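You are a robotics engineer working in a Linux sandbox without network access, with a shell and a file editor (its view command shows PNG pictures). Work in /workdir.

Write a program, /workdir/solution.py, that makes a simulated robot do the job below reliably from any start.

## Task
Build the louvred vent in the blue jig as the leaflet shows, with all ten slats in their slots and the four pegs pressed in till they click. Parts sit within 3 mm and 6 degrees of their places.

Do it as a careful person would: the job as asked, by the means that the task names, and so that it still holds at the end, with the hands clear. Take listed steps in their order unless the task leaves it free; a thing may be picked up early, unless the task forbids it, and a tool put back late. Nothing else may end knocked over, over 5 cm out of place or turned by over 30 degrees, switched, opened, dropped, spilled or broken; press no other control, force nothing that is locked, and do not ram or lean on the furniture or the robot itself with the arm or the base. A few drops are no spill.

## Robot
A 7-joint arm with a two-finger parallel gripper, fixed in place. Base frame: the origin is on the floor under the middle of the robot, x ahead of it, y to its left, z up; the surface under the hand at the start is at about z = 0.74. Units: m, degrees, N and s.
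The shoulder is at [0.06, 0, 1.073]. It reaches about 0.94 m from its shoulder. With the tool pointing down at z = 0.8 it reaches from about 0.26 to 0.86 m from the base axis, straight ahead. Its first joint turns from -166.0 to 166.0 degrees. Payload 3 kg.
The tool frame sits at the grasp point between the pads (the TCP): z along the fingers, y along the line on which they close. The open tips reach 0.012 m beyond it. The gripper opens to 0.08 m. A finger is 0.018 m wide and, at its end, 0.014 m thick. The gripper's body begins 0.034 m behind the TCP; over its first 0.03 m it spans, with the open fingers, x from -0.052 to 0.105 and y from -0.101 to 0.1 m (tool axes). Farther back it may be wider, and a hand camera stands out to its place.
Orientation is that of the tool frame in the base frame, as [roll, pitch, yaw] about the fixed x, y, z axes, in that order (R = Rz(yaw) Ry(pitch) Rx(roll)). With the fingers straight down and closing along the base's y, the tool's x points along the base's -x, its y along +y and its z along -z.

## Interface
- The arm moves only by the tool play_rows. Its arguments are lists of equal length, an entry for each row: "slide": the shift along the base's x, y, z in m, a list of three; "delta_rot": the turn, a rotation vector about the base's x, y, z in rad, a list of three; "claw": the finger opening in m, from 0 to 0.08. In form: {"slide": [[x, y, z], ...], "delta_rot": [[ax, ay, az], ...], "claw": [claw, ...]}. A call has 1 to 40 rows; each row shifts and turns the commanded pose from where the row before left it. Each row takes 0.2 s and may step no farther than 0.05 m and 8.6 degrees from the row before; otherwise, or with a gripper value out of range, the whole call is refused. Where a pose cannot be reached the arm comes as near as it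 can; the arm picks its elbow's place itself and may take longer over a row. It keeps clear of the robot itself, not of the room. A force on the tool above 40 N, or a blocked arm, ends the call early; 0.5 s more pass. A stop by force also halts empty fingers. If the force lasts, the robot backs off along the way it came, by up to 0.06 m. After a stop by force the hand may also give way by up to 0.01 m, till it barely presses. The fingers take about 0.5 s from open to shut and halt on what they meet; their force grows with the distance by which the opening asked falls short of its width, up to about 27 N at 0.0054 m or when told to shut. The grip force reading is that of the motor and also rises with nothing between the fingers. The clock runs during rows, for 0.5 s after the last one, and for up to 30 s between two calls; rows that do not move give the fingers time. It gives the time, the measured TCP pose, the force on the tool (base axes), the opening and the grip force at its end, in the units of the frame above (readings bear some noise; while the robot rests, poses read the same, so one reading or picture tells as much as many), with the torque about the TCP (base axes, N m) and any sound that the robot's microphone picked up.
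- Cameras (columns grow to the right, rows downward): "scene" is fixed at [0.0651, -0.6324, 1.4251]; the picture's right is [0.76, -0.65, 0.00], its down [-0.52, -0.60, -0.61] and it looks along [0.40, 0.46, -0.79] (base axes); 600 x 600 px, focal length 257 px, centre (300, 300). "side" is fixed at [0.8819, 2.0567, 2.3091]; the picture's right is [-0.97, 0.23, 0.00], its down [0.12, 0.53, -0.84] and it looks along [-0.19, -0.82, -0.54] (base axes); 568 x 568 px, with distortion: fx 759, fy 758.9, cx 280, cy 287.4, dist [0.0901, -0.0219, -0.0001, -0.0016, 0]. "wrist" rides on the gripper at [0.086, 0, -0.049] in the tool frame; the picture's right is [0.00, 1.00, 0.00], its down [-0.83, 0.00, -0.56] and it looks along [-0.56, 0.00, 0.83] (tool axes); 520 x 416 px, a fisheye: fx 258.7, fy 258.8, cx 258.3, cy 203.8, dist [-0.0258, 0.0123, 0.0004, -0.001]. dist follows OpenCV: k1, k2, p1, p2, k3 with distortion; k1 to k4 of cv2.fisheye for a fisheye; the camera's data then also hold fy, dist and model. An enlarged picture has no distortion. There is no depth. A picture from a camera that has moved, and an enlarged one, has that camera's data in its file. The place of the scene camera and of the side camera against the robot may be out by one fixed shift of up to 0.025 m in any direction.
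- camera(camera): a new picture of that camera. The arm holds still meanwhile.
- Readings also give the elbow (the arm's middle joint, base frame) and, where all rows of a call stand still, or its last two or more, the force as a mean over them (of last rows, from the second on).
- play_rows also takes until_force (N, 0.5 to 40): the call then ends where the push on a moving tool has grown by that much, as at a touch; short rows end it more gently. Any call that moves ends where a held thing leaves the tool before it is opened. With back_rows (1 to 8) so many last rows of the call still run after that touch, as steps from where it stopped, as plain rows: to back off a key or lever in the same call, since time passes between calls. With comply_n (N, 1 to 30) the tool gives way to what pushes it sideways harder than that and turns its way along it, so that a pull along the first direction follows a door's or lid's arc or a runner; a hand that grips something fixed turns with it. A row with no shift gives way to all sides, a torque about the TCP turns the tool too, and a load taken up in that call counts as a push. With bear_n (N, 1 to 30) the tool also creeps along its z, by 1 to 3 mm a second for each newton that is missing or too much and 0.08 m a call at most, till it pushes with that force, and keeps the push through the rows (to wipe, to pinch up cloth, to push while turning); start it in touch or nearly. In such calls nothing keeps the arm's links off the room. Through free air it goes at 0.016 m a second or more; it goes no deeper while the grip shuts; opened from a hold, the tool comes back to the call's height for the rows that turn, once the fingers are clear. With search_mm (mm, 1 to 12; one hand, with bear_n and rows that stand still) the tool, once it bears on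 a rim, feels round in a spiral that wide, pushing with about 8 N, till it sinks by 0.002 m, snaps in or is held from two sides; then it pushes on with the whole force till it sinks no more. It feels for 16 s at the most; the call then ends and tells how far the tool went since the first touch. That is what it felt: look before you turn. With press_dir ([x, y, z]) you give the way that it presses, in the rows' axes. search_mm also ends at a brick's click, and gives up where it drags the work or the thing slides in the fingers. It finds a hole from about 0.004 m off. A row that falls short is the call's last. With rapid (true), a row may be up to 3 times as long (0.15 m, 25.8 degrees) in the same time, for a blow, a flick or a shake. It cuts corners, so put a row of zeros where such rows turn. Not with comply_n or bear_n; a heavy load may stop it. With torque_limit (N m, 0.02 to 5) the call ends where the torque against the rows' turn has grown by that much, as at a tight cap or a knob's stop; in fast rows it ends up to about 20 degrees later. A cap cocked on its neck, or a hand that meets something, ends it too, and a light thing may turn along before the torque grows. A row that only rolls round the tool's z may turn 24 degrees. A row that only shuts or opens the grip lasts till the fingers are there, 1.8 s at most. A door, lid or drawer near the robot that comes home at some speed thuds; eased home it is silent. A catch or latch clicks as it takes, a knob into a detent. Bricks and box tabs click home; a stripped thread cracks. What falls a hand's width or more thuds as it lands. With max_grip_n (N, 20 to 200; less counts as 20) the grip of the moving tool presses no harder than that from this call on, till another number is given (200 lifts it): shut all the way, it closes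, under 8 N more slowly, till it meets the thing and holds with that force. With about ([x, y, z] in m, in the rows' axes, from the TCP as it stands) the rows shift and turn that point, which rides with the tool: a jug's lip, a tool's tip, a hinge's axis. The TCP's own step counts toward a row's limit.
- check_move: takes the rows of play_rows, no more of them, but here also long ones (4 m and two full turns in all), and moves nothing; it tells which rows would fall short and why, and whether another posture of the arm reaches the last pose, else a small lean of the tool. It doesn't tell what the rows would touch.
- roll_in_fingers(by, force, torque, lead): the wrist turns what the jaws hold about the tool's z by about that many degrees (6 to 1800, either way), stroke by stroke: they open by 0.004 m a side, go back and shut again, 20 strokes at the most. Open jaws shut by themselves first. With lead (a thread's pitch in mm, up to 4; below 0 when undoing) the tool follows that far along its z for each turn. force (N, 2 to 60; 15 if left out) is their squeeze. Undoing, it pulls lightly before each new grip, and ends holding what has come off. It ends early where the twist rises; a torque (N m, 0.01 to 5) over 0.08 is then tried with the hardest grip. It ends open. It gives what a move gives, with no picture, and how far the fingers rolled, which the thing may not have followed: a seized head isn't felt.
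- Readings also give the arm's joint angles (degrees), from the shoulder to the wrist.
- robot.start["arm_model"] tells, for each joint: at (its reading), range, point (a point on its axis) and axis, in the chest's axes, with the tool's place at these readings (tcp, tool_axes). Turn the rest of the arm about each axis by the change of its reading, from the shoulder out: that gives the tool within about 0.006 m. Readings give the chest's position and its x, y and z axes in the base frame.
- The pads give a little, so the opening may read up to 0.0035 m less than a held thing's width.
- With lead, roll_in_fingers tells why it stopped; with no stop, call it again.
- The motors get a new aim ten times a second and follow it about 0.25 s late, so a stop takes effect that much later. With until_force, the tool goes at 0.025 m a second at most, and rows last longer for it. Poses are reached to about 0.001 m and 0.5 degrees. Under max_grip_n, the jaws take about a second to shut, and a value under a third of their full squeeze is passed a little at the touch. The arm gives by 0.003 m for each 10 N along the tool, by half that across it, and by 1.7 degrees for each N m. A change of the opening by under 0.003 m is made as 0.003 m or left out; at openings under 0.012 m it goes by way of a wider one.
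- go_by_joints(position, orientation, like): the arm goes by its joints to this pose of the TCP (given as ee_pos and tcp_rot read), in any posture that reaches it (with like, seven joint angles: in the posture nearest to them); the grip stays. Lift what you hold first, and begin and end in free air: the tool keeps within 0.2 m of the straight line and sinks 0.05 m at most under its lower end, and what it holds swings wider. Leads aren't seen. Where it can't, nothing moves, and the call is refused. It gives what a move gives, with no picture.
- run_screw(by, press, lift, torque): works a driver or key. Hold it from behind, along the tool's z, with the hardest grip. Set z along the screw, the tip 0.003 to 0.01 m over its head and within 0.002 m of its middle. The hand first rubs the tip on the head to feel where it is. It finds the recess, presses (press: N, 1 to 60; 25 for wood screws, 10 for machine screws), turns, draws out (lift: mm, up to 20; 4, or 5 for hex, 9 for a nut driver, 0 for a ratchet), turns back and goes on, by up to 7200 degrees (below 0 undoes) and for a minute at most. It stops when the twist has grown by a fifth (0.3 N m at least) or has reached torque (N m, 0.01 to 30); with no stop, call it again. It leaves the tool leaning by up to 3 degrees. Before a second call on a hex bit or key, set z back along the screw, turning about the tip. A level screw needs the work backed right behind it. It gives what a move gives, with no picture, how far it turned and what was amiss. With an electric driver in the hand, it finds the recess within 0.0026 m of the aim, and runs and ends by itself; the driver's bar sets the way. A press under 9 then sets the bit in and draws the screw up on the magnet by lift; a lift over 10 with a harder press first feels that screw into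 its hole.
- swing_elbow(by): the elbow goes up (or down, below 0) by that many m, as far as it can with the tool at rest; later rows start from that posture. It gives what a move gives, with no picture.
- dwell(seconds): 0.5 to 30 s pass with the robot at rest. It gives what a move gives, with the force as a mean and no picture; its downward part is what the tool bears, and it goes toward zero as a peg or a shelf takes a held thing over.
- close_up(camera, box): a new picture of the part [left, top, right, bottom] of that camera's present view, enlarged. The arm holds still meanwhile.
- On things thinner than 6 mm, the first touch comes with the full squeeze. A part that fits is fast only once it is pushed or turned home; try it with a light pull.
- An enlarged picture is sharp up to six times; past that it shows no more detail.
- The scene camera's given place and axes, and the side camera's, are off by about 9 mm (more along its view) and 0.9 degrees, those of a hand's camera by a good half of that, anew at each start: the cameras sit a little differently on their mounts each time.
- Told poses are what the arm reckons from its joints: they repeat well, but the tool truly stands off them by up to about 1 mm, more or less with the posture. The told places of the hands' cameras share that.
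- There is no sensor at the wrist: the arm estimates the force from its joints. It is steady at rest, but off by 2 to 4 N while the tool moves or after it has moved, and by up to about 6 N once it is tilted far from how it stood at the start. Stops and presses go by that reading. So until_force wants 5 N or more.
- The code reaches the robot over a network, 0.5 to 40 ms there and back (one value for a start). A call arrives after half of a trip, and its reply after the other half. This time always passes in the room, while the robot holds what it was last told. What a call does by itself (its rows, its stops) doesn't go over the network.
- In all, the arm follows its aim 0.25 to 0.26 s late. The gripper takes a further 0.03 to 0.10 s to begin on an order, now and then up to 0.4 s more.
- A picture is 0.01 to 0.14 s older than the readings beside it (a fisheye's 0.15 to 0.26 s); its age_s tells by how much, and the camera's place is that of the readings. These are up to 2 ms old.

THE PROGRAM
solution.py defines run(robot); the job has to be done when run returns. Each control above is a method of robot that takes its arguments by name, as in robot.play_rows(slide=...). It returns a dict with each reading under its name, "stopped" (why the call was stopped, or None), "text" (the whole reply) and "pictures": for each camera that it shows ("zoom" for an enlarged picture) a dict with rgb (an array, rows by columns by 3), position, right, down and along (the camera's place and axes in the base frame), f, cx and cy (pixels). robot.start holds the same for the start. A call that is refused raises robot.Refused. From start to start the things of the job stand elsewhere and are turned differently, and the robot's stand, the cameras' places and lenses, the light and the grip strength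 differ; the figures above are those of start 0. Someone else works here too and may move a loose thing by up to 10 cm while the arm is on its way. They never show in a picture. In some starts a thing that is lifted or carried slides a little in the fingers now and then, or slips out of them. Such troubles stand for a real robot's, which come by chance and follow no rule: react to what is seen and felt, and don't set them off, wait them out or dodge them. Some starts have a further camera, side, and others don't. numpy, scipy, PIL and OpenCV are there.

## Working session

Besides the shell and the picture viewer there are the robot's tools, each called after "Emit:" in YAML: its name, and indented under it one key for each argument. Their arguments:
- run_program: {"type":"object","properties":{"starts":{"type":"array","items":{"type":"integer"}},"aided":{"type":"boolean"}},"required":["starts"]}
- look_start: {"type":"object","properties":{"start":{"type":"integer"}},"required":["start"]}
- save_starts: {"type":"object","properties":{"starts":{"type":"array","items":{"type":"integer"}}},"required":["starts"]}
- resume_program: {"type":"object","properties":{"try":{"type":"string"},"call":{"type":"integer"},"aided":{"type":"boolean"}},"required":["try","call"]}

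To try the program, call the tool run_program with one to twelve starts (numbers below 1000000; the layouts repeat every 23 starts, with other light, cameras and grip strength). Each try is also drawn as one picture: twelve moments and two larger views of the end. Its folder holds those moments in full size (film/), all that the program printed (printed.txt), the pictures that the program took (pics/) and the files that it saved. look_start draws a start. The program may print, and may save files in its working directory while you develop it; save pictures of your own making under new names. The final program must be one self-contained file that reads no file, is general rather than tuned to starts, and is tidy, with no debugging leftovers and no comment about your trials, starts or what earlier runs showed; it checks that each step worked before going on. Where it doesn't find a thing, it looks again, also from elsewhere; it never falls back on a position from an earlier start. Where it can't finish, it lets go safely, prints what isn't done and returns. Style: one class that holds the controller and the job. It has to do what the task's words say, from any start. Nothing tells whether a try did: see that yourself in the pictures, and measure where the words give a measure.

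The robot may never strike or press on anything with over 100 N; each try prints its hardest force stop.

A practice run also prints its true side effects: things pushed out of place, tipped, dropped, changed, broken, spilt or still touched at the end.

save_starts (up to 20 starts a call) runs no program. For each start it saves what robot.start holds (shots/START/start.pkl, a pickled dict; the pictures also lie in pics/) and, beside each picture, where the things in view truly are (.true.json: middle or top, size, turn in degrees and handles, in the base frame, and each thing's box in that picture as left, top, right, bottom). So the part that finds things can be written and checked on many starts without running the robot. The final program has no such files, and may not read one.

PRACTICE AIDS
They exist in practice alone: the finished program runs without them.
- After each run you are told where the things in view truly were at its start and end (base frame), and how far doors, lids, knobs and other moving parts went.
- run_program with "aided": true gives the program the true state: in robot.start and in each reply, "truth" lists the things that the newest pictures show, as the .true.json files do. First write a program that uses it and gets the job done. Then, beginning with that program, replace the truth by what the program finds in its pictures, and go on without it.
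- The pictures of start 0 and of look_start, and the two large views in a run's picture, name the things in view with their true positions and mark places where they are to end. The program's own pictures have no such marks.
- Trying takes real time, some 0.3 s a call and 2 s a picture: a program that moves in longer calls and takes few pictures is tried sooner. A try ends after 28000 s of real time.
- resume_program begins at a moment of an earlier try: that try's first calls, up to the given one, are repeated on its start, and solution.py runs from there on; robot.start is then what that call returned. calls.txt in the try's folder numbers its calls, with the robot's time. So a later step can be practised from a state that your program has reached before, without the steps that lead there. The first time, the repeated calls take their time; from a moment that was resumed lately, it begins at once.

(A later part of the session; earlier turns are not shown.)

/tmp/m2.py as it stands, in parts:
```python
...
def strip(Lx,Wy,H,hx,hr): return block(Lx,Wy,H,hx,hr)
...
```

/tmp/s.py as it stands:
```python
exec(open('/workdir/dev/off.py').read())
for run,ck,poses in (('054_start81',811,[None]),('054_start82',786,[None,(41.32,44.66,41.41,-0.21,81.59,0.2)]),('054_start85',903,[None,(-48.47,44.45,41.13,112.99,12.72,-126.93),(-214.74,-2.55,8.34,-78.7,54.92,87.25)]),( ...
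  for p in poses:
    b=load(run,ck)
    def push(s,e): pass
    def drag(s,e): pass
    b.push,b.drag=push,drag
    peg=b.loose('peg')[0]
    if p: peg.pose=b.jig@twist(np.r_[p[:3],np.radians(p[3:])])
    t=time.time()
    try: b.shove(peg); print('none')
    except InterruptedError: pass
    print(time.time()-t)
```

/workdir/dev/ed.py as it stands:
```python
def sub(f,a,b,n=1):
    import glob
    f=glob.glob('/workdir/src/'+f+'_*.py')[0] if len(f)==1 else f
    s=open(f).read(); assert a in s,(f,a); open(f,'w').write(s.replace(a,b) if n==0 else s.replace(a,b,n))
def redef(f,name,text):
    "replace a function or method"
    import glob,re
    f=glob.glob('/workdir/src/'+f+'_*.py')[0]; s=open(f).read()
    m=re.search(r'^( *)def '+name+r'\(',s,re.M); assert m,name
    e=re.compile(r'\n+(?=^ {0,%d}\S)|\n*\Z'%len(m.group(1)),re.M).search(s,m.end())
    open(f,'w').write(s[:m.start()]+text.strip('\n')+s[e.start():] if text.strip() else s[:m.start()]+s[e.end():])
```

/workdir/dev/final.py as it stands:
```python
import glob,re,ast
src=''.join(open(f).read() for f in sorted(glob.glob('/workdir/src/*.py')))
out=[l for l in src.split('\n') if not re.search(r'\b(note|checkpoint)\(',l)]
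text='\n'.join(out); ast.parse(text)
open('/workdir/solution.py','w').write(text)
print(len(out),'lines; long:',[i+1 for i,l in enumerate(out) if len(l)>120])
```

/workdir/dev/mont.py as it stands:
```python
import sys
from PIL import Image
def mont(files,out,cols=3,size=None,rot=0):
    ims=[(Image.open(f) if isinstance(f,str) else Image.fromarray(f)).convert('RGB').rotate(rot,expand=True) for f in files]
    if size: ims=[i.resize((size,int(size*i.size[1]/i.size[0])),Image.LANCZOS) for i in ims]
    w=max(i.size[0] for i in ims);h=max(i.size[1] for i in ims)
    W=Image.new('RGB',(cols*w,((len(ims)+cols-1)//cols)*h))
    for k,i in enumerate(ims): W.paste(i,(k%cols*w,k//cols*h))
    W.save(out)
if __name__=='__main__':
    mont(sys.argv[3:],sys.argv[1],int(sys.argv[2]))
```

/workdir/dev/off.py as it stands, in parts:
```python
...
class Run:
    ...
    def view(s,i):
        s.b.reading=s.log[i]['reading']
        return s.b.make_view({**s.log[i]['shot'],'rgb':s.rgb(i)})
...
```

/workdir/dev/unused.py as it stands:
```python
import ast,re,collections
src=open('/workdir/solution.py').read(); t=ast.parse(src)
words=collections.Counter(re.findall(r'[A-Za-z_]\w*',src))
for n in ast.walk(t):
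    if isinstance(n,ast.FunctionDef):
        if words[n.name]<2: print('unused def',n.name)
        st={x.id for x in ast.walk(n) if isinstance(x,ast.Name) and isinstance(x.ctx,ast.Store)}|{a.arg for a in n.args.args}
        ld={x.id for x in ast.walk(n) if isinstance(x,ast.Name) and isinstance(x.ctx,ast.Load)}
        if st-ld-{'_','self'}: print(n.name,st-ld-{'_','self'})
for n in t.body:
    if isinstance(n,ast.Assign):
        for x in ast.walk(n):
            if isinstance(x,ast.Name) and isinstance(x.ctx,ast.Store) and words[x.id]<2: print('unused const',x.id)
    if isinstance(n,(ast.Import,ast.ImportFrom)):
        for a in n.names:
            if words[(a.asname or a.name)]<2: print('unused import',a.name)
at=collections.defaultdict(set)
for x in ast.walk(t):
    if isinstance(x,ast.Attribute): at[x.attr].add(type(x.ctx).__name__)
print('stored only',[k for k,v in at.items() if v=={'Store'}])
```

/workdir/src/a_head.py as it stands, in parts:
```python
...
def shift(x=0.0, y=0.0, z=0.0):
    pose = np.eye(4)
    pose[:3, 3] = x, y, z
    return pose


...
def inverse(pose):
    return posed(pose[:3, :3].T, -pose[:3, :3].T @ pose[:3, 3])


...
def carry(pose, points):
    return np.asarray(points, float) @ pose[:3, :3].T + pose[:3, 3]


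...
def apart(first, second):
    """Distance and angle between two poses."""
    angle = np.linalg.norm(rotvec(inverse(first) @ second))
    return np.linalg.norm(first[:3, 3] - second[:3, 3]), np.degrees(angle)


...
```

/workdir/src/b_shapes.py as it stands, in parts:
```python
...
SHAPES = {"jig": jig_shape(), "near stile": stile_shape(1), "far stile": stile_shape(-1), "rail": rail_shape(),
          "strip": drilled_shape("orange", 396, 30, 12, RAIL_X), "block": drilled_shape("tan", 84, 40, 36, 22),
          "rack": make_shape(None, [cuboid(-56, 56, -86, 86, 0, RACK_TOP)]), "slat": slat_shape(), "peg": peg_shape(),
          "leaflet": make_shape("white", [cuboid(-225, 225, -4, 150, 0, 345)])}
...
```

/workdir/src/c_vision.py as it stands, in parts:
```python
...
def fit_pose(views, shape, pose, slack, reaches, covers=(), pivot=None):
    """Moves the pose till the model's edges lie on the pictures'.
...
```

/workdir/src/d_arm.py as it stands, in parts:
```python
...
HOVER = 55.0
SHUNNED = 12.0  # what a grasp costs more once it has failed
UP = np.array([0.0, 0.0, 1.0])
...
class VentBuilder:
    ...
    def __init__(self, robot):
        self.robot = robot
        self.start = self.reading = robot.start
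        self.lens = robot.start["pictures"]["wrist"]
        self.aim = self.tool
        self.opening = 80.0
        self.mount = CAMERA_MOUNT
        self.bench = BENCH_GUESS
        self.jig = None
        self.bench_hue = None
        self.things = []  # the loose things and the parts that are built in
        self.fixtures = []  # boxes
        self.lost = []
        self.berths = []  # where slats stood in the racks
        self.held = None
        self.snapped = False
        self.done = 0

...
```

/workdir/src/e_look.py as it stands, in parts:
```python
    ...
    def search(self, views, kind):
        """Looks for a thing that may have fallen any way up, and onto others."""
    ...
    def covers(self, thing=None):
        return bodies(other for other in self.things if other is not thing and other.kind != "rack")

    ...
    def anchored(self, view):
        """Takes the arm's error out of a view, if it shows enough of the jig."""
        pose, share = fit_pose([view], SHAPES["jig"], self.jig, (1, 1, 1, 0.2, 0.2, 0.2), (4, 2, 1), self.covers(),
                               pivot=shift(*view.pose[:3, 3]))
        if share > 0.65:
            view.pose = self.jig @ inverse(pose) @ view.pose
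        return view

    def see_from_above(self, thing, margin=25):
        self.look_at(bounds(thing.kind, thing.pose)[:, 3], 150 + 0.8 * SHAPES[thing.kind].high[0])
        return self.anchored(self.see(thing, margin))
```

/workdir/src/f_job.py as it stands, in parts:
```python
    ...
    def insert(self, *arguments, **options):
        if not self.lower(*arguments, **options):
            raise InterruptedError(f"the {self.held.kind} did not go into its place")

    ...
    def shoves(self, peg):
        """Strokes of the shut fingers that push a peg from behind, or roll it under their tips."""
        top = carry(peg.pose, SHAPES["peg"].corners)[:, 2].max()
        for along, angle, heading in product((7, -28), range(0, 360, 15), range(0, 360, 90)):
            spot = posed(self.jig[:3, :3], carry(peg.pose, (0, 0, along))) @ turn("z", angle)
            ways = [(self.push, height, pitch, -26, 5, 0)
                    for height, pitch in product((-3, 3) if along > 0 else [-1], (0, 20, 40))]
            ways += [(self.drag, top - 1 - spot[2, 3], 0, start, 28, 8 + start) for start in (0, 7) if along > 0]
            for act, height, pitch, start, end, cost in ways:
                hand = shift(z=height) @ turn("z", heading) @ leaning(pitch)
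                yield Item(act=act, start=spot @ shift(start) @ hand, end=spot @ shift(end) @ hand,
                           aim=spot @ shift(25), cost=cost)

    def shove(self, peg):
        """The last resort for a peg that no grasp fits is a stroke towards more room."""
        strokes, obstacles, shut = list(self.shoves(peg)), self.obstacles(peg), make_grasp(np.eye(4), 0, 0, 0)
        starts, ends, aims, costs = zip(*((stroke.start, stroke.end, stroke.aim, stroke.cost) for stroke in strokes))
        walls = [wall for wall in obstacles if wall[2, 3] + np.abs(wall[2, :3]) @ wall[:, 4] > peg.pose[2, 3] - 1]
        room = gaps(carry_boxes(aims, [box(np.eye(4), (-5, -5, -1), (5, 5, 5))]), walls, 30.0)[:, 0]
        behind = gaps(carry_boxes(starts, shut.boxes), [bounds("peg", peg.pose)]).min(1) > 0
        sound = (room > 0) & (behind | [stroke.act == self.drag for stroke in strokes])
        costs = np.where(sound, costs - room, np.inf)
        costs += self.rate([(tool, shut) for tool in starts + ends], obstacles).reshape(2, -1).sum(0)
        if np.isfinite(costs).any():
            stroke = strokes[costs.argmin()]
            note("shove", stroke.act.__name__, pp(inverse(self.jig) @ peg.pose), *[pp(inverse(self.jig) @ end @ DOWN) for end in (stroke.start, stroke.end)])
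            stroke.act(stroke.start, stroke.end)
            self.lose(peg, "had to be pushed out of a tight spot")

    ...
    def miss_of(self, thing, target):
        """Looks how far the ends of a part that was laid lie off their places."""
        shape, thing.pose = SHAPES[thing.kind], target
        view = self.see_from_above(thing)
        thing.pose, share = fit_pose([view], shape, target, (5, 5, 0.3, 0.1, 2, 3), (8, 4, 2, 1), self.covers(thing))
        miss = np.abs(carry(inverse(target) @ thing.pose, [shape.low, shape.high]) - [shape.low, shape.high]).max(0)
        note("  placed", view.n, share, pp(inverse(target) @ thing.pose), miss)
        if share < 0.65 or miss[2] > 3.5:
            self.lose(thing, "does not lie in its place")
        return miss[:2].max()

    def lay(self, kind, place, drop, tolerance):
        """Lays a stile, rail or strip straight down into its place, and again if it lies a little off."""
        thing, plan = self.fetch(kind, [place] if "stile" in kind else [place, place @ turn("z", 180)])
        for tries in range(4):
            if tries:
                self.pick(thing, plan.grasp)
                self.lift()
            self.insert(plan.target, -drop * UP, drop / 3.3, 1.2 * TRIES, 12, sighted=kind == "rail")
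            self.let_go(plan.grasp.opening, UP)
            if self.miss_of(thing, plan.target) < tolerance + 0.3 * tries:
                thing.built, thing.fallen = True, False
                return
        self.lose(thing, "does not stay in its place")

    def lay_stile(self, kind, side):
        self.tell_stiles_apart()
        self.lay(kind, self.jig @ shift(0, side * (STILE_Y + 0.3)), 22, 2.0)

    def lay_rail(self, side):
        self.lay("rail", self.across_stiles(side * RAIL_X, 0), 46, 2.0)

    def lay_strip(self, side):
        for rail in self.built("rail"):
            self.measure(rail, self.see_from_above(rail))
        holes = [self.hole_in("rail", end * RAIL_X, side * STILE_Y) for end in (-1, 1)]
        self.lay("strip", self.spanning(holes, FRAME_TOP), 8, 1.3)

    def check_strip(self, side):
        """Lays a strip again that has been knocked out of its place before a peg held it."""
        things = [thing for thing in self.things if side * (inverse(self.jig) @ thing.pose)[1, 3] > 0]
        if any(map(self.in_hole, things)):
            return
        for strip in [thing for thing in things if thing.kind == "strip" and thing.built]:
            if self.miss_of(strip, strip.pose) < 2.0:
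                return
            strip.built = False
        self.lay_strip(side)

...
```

```bash
cd /workdir; for d in 056_start101 056_start104 054_start85; do echo == $d; grep -a -v -e drift -e posture runs/$d/notes.txt | grep -a -B9 -A5 "does not lie in" | cut -c1-170; done; grep -a -i -h -B2 "stop" runs/056_start106/notes.txt runs/056_start108/notes.txt | grep -a -B2 -e " 4[0-9]" | cut -c1-200 | head -20
```

```text
== 056_start101
[204] pick rail 55 share 0.98 0.97 (-0.48 0.08 -0 -0 -0 0.05) 52 (-40 0 37.7 -49.61 0 173.03)
[211]   grip 35.7 (0.43 0.07 -0.5 -0.22 0.12 -0.12) [2.5, 0.1, 0.8]
[218]   in hand 57 (0 -0 0) 0.82 0.82
[218]   true rail (0.51 -0.01 0.94) 0 (41)
[218]   sight near stile 0.75 (-0.87 0.79)
[218]   sight rail 0.96 (-0.16 -0.07)
[223]       > stopped in row 22: force
[223]   down (0 0) 9.31 (9.25 9.33) [1.9, -3.0, 2.0] [0.08, -0.6, 0.29]
[228]   placed 58 0.58 (-3.69 1.1 0.02 -0 0.52 0.75) (3.58 2.35 0.88)
[228] SETBACK the rail does not lie in its place
[229] CHECKPOINT setback 229 t 464.8
[257] inspect rail 69 0.94 (167.23 -0.93 10.47 -1.71 4.1 90.28) 0 from (148.16 6.66 21.2 70.17 67.88 67.88)
[261] pick rail 73 share 0.98 0.98 (-0.23 0.06 -0.02 0 -0 -0.04) 52 (0 0 37.7 0 0 0)
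[270]   grip 35.7 (0.44 0.39 1.07 -0.19 -0.02 0.31) [-0.9, -1.1, 0.0]
[275]   in hand 75 (0 -0 0) 0.93 0.93
== 056_start104
[565]    measure rail 128 0.95 (-168.42 -0.2 -89.95)
[567]    measure rail 129 0.94 (167.73 0.03 90.06)
[571] pick strip 131 share 1.0 1.0 (-0.05 -0.19 -0 -0 -0 0.05) 36 (0 0 21.4 0 0 180)
[580]   grip 29.0 (-0.39 -0.44 -0.05 -0.18 -0.1 0.08) [0.2, 0.2, 0.1]
[585]   in hand 133 (0 -0 0) 0.88 0.88
[585]   true strip (0.11 -0.55 -0.16) 0 (13)
[590]       > stopped in row 5: force
[590]   down (0 0) 0.04 (0.04 0.04) [0.9, 1.2, 0.1] [-0.09, 0.05, 0.21]
[595]   placed 134 0.99 (-3.42 0.45 0.08 0 -1.43 0.16) (3.83 1.02 5.02)
[595] SETBACK the strip does not lie in its place
[596] CHECKPOINT setback 596 t 993.0
[626] inspect strip 145 0.95 (-0.85 -79.78 40.05 -0 -0.02 0.28) 0 from (-3.69 -79.7 40.08 0 -1.43 0.21)
[628]    measure rail 148 0.96 (-168.41 -0.26 -89.98)
[630]    measure rail 149 0.94 (167.65 0.08 90.05)
[635] pick strip 151 share 1.0 0.99 (-0.18 0.06 0 -0 0 -0.01) 46 (0 0 15 0 0 180)
== 054_start85
[618]   true strip (0.07 0.52 -0.05) 1 (14)
[623]   down (0 0) -0.04 (-0.04 -0.04) [-0.6, -3.9, 6.2] [0.34, 0.36, 0.06]
[629]   placed 144 0.96 (-1.58 0.2 0.12 0 -0.69 0.03) (1.75 0.3 2.52)
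[633] pick strip 146 share 0.92 0.94 (0.08 -0.15 -0 0 -0 0.01) 46 (0 0 17.5 0 0 0)
[642]   grip 29.2 (-0.01 0.77 0.01 -0.12 0.21 -0.21) [-0.1, 1.0, 1.3]
[647]   in hand 148 (0.4 -0.4 0) 0.81 0.81
[647]   true strip (-0.89 0.4 0.11) 1 (15)
[652]   down (0 0) -0.28 (-0.28 -0.28) [-0.6, -0.1, 0.8] [0.24, 0.21, 0.09]
[657]   placed 149 0.96 (-0.65 0.71 0.07 0 -0.99 -0.28) (0.82 1.68 3.5)
[657] SETBACK the strip does not lie in its place
[658] CHECKPOINT setback 658 t 1133.4
[681] still there? peg 0.54 0.13
[687] inspect strip 160 0.94 (1.01 79.81 40.26 0 -0.02 -0.17) 0 from (-1.04 80.34 40.07 0 -0.99 -0.2)
[690]    measure rail 163 0.99 (-168.47 -0.51 -90.29)
[692]    measure rail 164 0.98 (167.31 -0.07 -89.85)
[124]       > stopped in row 6: force
--
[181]   in hand 46 (0 -0 0) 0.98 0.98
--
--
[1007] move aside peg (-136.28 -35.62 26.18 -150.36 32.75 71.2) None
[1007] shove push (-136.28 -35.62 26.18 -150.36 32.75 71.2) (-140.4 -44.62 57.9 0 40 0) (-109.4 -44.62 57.9 0 40 0)
[1013]       > stopped in row 21: force
--
[1117] move aside peg (-135.71 -35.82 26.3 -136.1 44.7 76.56) None
[1117] shove drag (-135.71 -35.82 26.3 -136.1 44.7 76.56) (-140.53 -32.28 62.32 -0 0 90) (-140.53 -4.28 62.32 -0 0 90)
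[1120]       > stopped in row 7: the force on the tool passed its limit at 40 N (the readings are from after the stop); the commanded pose is now the measured one
--
--
[739]   down (0 0) -0.29 (-0.26 -0.26) [0.0, 0.6, 3.5] [0.0, -0.25, -0.15]
[745]    drift (-44 -24 48 171 37 30 88) (-16 -18 10 173 7 25 107)
[749]       > stopped in row 18: force
[756]       > heard: snap
[757]       > stopped in row 4: the force on the tool passed its limit at 45 N (the readings are from after the stop); the commanded pose is now the measured one
--
```

```bash
cd /workdir; cat > /tmp/s2.py <<'E'
exec(open('/workdir/dev/off.py').read())
import re
from multiprocessing import Pool
def one(d):
    r=Run(os.path.basename(d)); out=[]; kind=None
    for l in open(d+'/notes.txt',errors='ignore'):
        m=re.search(r'pick (near stile|far stile|rail|strip|slat|peg)',l)
        if m: kind=m.group(1)
        m=re.search(r'placed (\d+) ([\d.]+) \(.*\) \(',l)
        if m and kind in('strip','rail','near stile','far stile'):
            i=int(m.group(1)); r.b.things=r.log[i]['things']; v=r.b.anchored(r.view(i))
            c=[t for t in r.b.things if t.kind==kind and not t.built and np.all(np.abs((inverse(r.b.jig)@t.pose)[:2,3])<(175,90))]
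            if not c: continue
            t=c[0]; shape=SHAPES[kind]; row=[]
            for p in (2,0.1):
                pose,share=fit_pose([v],shape,t.pose,(5,5,.3,.1,p,3),(8,4,2,1),r.b.covers(t))
                miss=np.abs(carry(inverse(t.pose)@pose,[shape.low,shape.high])-[shape.low,shape.high]).max(0)
                row+=[share,*miss]
            out.append((os.path.basename(d),i,kind.split()[-1],row))
    return out
ds=[d for k in('050','054','055','056') for d in sorted(glob.glob(f'/workdir/runs/{k}_*'))]
with Pool(8) as p: res=sum(p.map(one,ds),[])
for kind in('stile','rail','strip'):
    a=np.array([r[3] for r in res if r[2]==kind]); print(kind,len(a)); print(np.percentile(a,(0,5,50,95,100),axis=0))
for r in res:
    if max(r[3][1:3])>1.3+.7*(r[2]!='strip') or max(r[3][5:7])>1.3+.7*(r[2]!='strip') or min(r[3][0],r[3][4])<.75: print(r[:3],np.array(r[3]))
E
OMP_NUM_THREADS=1 python3 /tmp/s2.py
```

```text
stile 74
[[0.93 0.02 0.02 0.09 0.93 0.04 0.02 0.07]
 [0.97 0.08 0.12 0.19 0.97 0.09 0.12 0.17]
 [0.99 0.35 0.46 0.4  0.99 0.35 0.46 0.3 ]
 [1.   0.64 0.94 0.6  1.   0.6  0.94 0.44]
 [1.   0.85 1.14 0.86 1.   0.7  1.14 0.54]]
rail 75
[[0.58 0.03 0.09 0.15 0.6  0.02 0.09 0.05]
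 [0.85 0.1  0.18 0.24 0.85 0.04 0.18 0.16]
 [0.91 0.35 0.48 0.45 0.92 0.31 0.46 0.27]
 [0.97 0.93 1.17 0.95 0.97 0.81 1.16 0.39]
 [0.99 3.58 2.35 1.71 0.99 3.9  2.29 0.42]]
strip 101
[[0.95 0.06 0.05 0.11 0.94 0.04 0.05 0.05]
 [0.96 0.11 0.32 0.23 0.96 0.09 0.35 0.08]
 [1.   0.55 1.02 0.92 1.   0.36 1.02 0.15]
 [1.   1.68 1.73 2.62 1.   1.03 1.73 0.21]
 [1.   3.83 2.09 5.02 1.   2.62 2.1  0.25]]
('050_start70', 172, 'strip') [0.97 0.66 1.78 0.89 0.97 0.21 1.78 0.18]
('050_start70', 177, 'strip') [0.99 0.89 1.42 1.96 0.99 0.41 1.4  0.15]
('050_start71', 138, 'strip') [1.   0.63 1.52 1.43 1.   0.16 1.51 0.21]
('050_start71', 143, 'strip') [1.   0.14 1.62 1.17 1.   0.64 1.64 0.22]
('050_start71', 148, 'strip') [1.   0.14 1.73 0.27 1.   0.11 1.73 0.21]
('050_start72', 156, 'strip') [0.95 0.64 1.31 1.48 0.94 0.31 1.34 0.1 ]
('050_start73', 132, 'strip') [0.98 0.29 1.62 1.47 0.97 0.66 1.66 0.11]
('050_start73', 137, 'strip') [0.98 0.78 1.63 2.62 1.   0.88 1.56 0.21]
('050_start73', 142, 'strip') [0.98 1.78 0.91 1.39 0.98 2.62 0.95 0.09]
('050_start75', 210, 'strip') [0.96 0.65 1.31 0.61 0.96 0.35 1.32 0.15]
('050_start75', 215, 'strip') [0.99 0.17 1.56 0.52 0.99 0.21 1.58 0.16]
('050_start79', 150, 'strip') [1.   1.82 0.78 1.93 1.   0.64 0.79 0.12]
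('054_start82', 135, 'strip') [0.98 0.86 1.75 0.57 0.98 0.6  1.77 0.16]
('054_start83', 144, 'strip') [1.   0.21 1.52 0.32 1.   0.12 1.52 0.18]
('054_start83', 156, 'strip') [0.97 0.59 1.62 0.58 0.96 0.3  1.63 0.13]
('054_start85', 144, 'strip') [0.96 1.75 0.3  2.52 0.96 0.19 0.42 0.13]
('054_start85', 149, 'strip') [0.96 0.82 1.68 3.5  0.97 1.4  1.52 0.09]
('054_start85', 169, 'strip') [0.95 0.72 1.28 1.17 0.95 0.09 1.33 0.1 ]
('054_start86', 166, 'strip') [1.   0.08 1.45 0.51 1.   0.25 1.46 0.23]
('054_start86', 171, 'strip') [0.99 0.52 1.41 0.7  0.99 0.22 1.4  0.2 ]
('055_start84', 145, 'strip') [0.99 1.45 0.73 1.16 0.99 0.82 0.74 0.15]
('055_start88', 142, 'strip') [1.   1.55 0.7  1.57 1.   0.65 0.69 0.19]
('055_start92', 139, 'strip') [1.   0.44 1.68 0.53 1.   0.22 1.7  0.16]
('055_start94', 138, 'strip') [0.98 0.29 1.7  0.55 0.98 0.53 1.69 0.18]
('055_start98', 138, 'strip') [0.99 0.52 2.   0.44 0.99 0.33 2.   0.14]
('056_start101', 58, 'rail') [0.58 3.58 2.35 0.88 0.6  3.9  2.29 0.05]
('056_start101', 144, 'strip') [1.   1.56 1.56 2.06 1.   0.5  1.56 0.2 ]
('056_start102', 153, 'strip') [0.99 0.68 2.09 0.2  0.99 0.65 2.1  0.14]
('056_start102', 158, 'strip') [0.99 1.28 1.85 0.23 0.99 1.32 1.85 0.16]
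('056_start104', 134, 'strip') [0.99 3.83 1.02 5.02 1.   0.66 1.11 0.16]
('056_start104', 154, 'strip') [1.   1.82 0.73 3.18 1.   0.24 0.73 0.16]
('056_start104', 159, 'strip') [1.   1.67 0.49 1.03 1.   2.24 0.48 0.07]
('056_start104', 164, 'strip') [1.   1.68 1.19 2.83 1.   0.14 1.19 0.18]
('056_start104', 171, 'strip') [0.99 1.07 1.7  0.61 0.99 0.81 1.71 0.18]
('056_start108', 141, 'strip') [0.97 0.58 1.54 0.89 0.96 1.03 1.55 0.12]
```

```bash
cd /workdir; cat > /tmp/s3.py <<'E'
import glob,re,numpy as np
rows=[]
for k in('043','047','050','054','055','056'):
  for d in sorted(glob.glob(f'/workdir/runs/{k}_*')):
    cur=None
    for l in open(d+'/notes.txt',errors='ignore'):
        m=re.search(r'\] hole \((\S+) (\S+)',l)
        if m: cur=[np.hypot(float(m[1]),float(m[2])),0]
        elif cur and 'relocated' in l: cur[1]=0
        elif cur and '  down' in l: cur[1]+=1
        elif cur and '  pressed' in l:
            w=l.split(); rows.append(cur+[18-int(w[-1]),float(w[-2]),'True' in l]); cur=None
a=np.array(rows)
for lo,hi in((0,.4),(.4,.8),(.8,1.1),(1.1,1.4),(1.4,5)):
    s=a[(a[:,0]>=lo)&(a[:,0]<hi)]; print(lo,hi,len(s),s.mean(0).round(2),s.max(0).round(1))
E
python3 /tmp/s3.py
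```

```text
0 0.4 29 [ 0.29  1.03  0.03 22.37  1.  ] [ 0.4  2.   1.  28.9  1. ]
0.4 0.8 67 [ 0.58  1.04  0.07 21.81  1.  ] [ 0.8  4.   1.  30.3  1. ]
0.8 1.1 49 [ 0.93  1.1   0.04 21.99  1.  ] [ 1.1  4.   1.  31.   1. ]
1.1 1.4 36 [ 1.23  1.03  0.06 22.26  1.  ] [ 1.4  2.   1.  33.9  1. ]
1.4 5 26 [ 1.68  1.15  0.   22.13  1.  ] [ 2.2  5.   0.  26.   1. ]
```

```bash
cd /workdir; cat > /tmp/e.py <<'E'
import sys; sys.path.insert(0,'/workdir/dev')
from ed import *
sub('f','''        shape, thing.pose = SHAPES[thing.kind], target
        view = self.see_from_above(thing)
        thing.pose, share = fit_pose([view], shape, target, (5, 5, 0.3, 0.1, 2, 3), (8, 4, 2, 1), self.covers(thing))
''','''        shape, thing.pose = SHAPES[thing.kind], target
        view = self.see_from_above(thing)
        thing.pose, share = fit_pose([view], shape, target, (5, 5, 0.3, 0.1, 0.1, 3), (8, 4, 2, 1), self.covers(thing))
''')
sub('f','if share < 0.65 or miss[2] > 3.5:','if share < 0.65:')
sub('f','def lay(self, kind, place, drop, tolerance):','def lay(self, kind, place, drop):')
sub('f','< tolerance + 0.3 * tries','< LAID_WITHIN + 0.3 * tries')
sub('f',', 22, 2.0)',', 22)')
sub('f',', 46, 2.0)',', 46)')
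sub('f',', 8, 1.3)',', 8)')
sub('f','self.miss_of(strip, strip.pose) < 2.0','self.miss_of(strip, strip.pose) < LAID_WITHIN')
sub('d','SHUNNED = 12.0  # what a grasp costs more once it has failed','LAID_WITHIN = 2.0\nSHUNNED = 12.0  # what a grasp or a stroke costs more once it has failed')
sub('d','''        self.berths = []  # where slats stood in the racks
''','''        self.berths = []  # where slats stood in the racks
        self.shoved = []  # towards where pegs were pushed
''')
sub('f','''                yield Item(act=act, start=spot @ shift(start) @ hand, end=spot @ shift(end) @ hand,
                           aim=spot @ shift(25), cost=cost)
''','''                yield Item(act=act, start=spot @ shift(start) @ hand, end=spot @ shift(end) @ hand,
                           aim=aim, cost=cost + SHUNNED * tried)
''')
sub('f','''            ways = [(self.push, height''','''            aim = spot @ shift(25)
            tried = sum(apart(aim, earlier)[0] < 15 for earlier in self.shoved)
            ways = [(self.push, height''')
sub('f','''            stroke.act(stroke.start, stroke.end)
''','''            self.shoved.append(stroke.aim)
            stroke.act(stroke.start, stroke.end)
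''')
sub('f','start, 28, 8 + start)','start, 28, 4 + start)')
E
python3 /tmp/e.py; sed -i 's/b.push,b.drag=push,drag/b.push,b.drag=push,drag; b.shoved=[]/' /tmp/s.py; python3 /tmp/s.py | grep -c shove; grep -a -v -e drift -e posture runs/056_start101/notes.txt | grep -a -A14 "shove" | cut -c1-150; cat dev/log.py 2>/dev/null | head -5; ls dev
```

```text
10
[952] shove drag (-91.78 -45.63 38.84 0.02 43.71 0.01) (-86.94 -45.63 64.31 -0 0 -90) (-86.94 -17.63 64.31 -0 0 -90)
[958] SETBACK the peg had to be pushed out of a tight spot
[959] CHECKPOINT setback 959 t 1780.2
[990] inspect peg 238 0.78 (-91.75 -24.31 39.21 -7.64 43.03 -20.17) 0 from (-91.78 -45.63 38.84 0.02 43.71 0.01)
[990] hole (0.09 -0.17 -11.32)
[992] pick peg 241 share 0.67 0.69 (-0.74 0.05 -0.7 -0.01 0 0.01) 30 (-7.1 0 9.19 0 -50 0)
[1001]   grip 14.7 (-0.14 -0.44 -0.18 0.09 -0.05 -0.05) [-0.8, -0.8, 0.6]
[1007]   in hand 243 (0 -0 0) 0.76 0.76
[1009]   down (0 0) 0.65 (0.65 0.65) [-4.2, -0.6, 6.1] [-0.24, -0.01, 0.27]
[1017]       > stopped in row 18: force
[1025]       > heard: snap
[1026]   pressed True (0.14 0.02 -1.04) 21.9 18
[1028] CHECKPOINT peg 3 1028 t 1921.3
[1028] hole (-1.04 -0.76 -12.89)
[1028] move aside peg (-143.09 18.56 17.86 51.76 55.19 -74.71) None
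ba.py
base.py
build.sh
ed.py
ends.py
farmap.py
final.py
h0.npy
h_c.py
h_hand.py
h_log.py
h_p.py
h_s.py
h_survey.py
h_t.py
h_x.py
insp.py
meas.py
mont.py
n.sh
nearmap.py
off.py
plansim.py
slatlen.py
unused.py
valid_031.py
worlds.pkl
worlds.py
```

```bash
cd /workdir; python3 dev/final.py; python3 dev/unused.py; rm -f notes.txt; cp solution.py dev/valid_057.py; grep -n -i -E "note|checkpoint|debug|trial|start[s ]+[0-9]|open\(|pickle" solution.py
```

```text
1957 lines; long: []
unused def run
unused def __init__
stored only []
```

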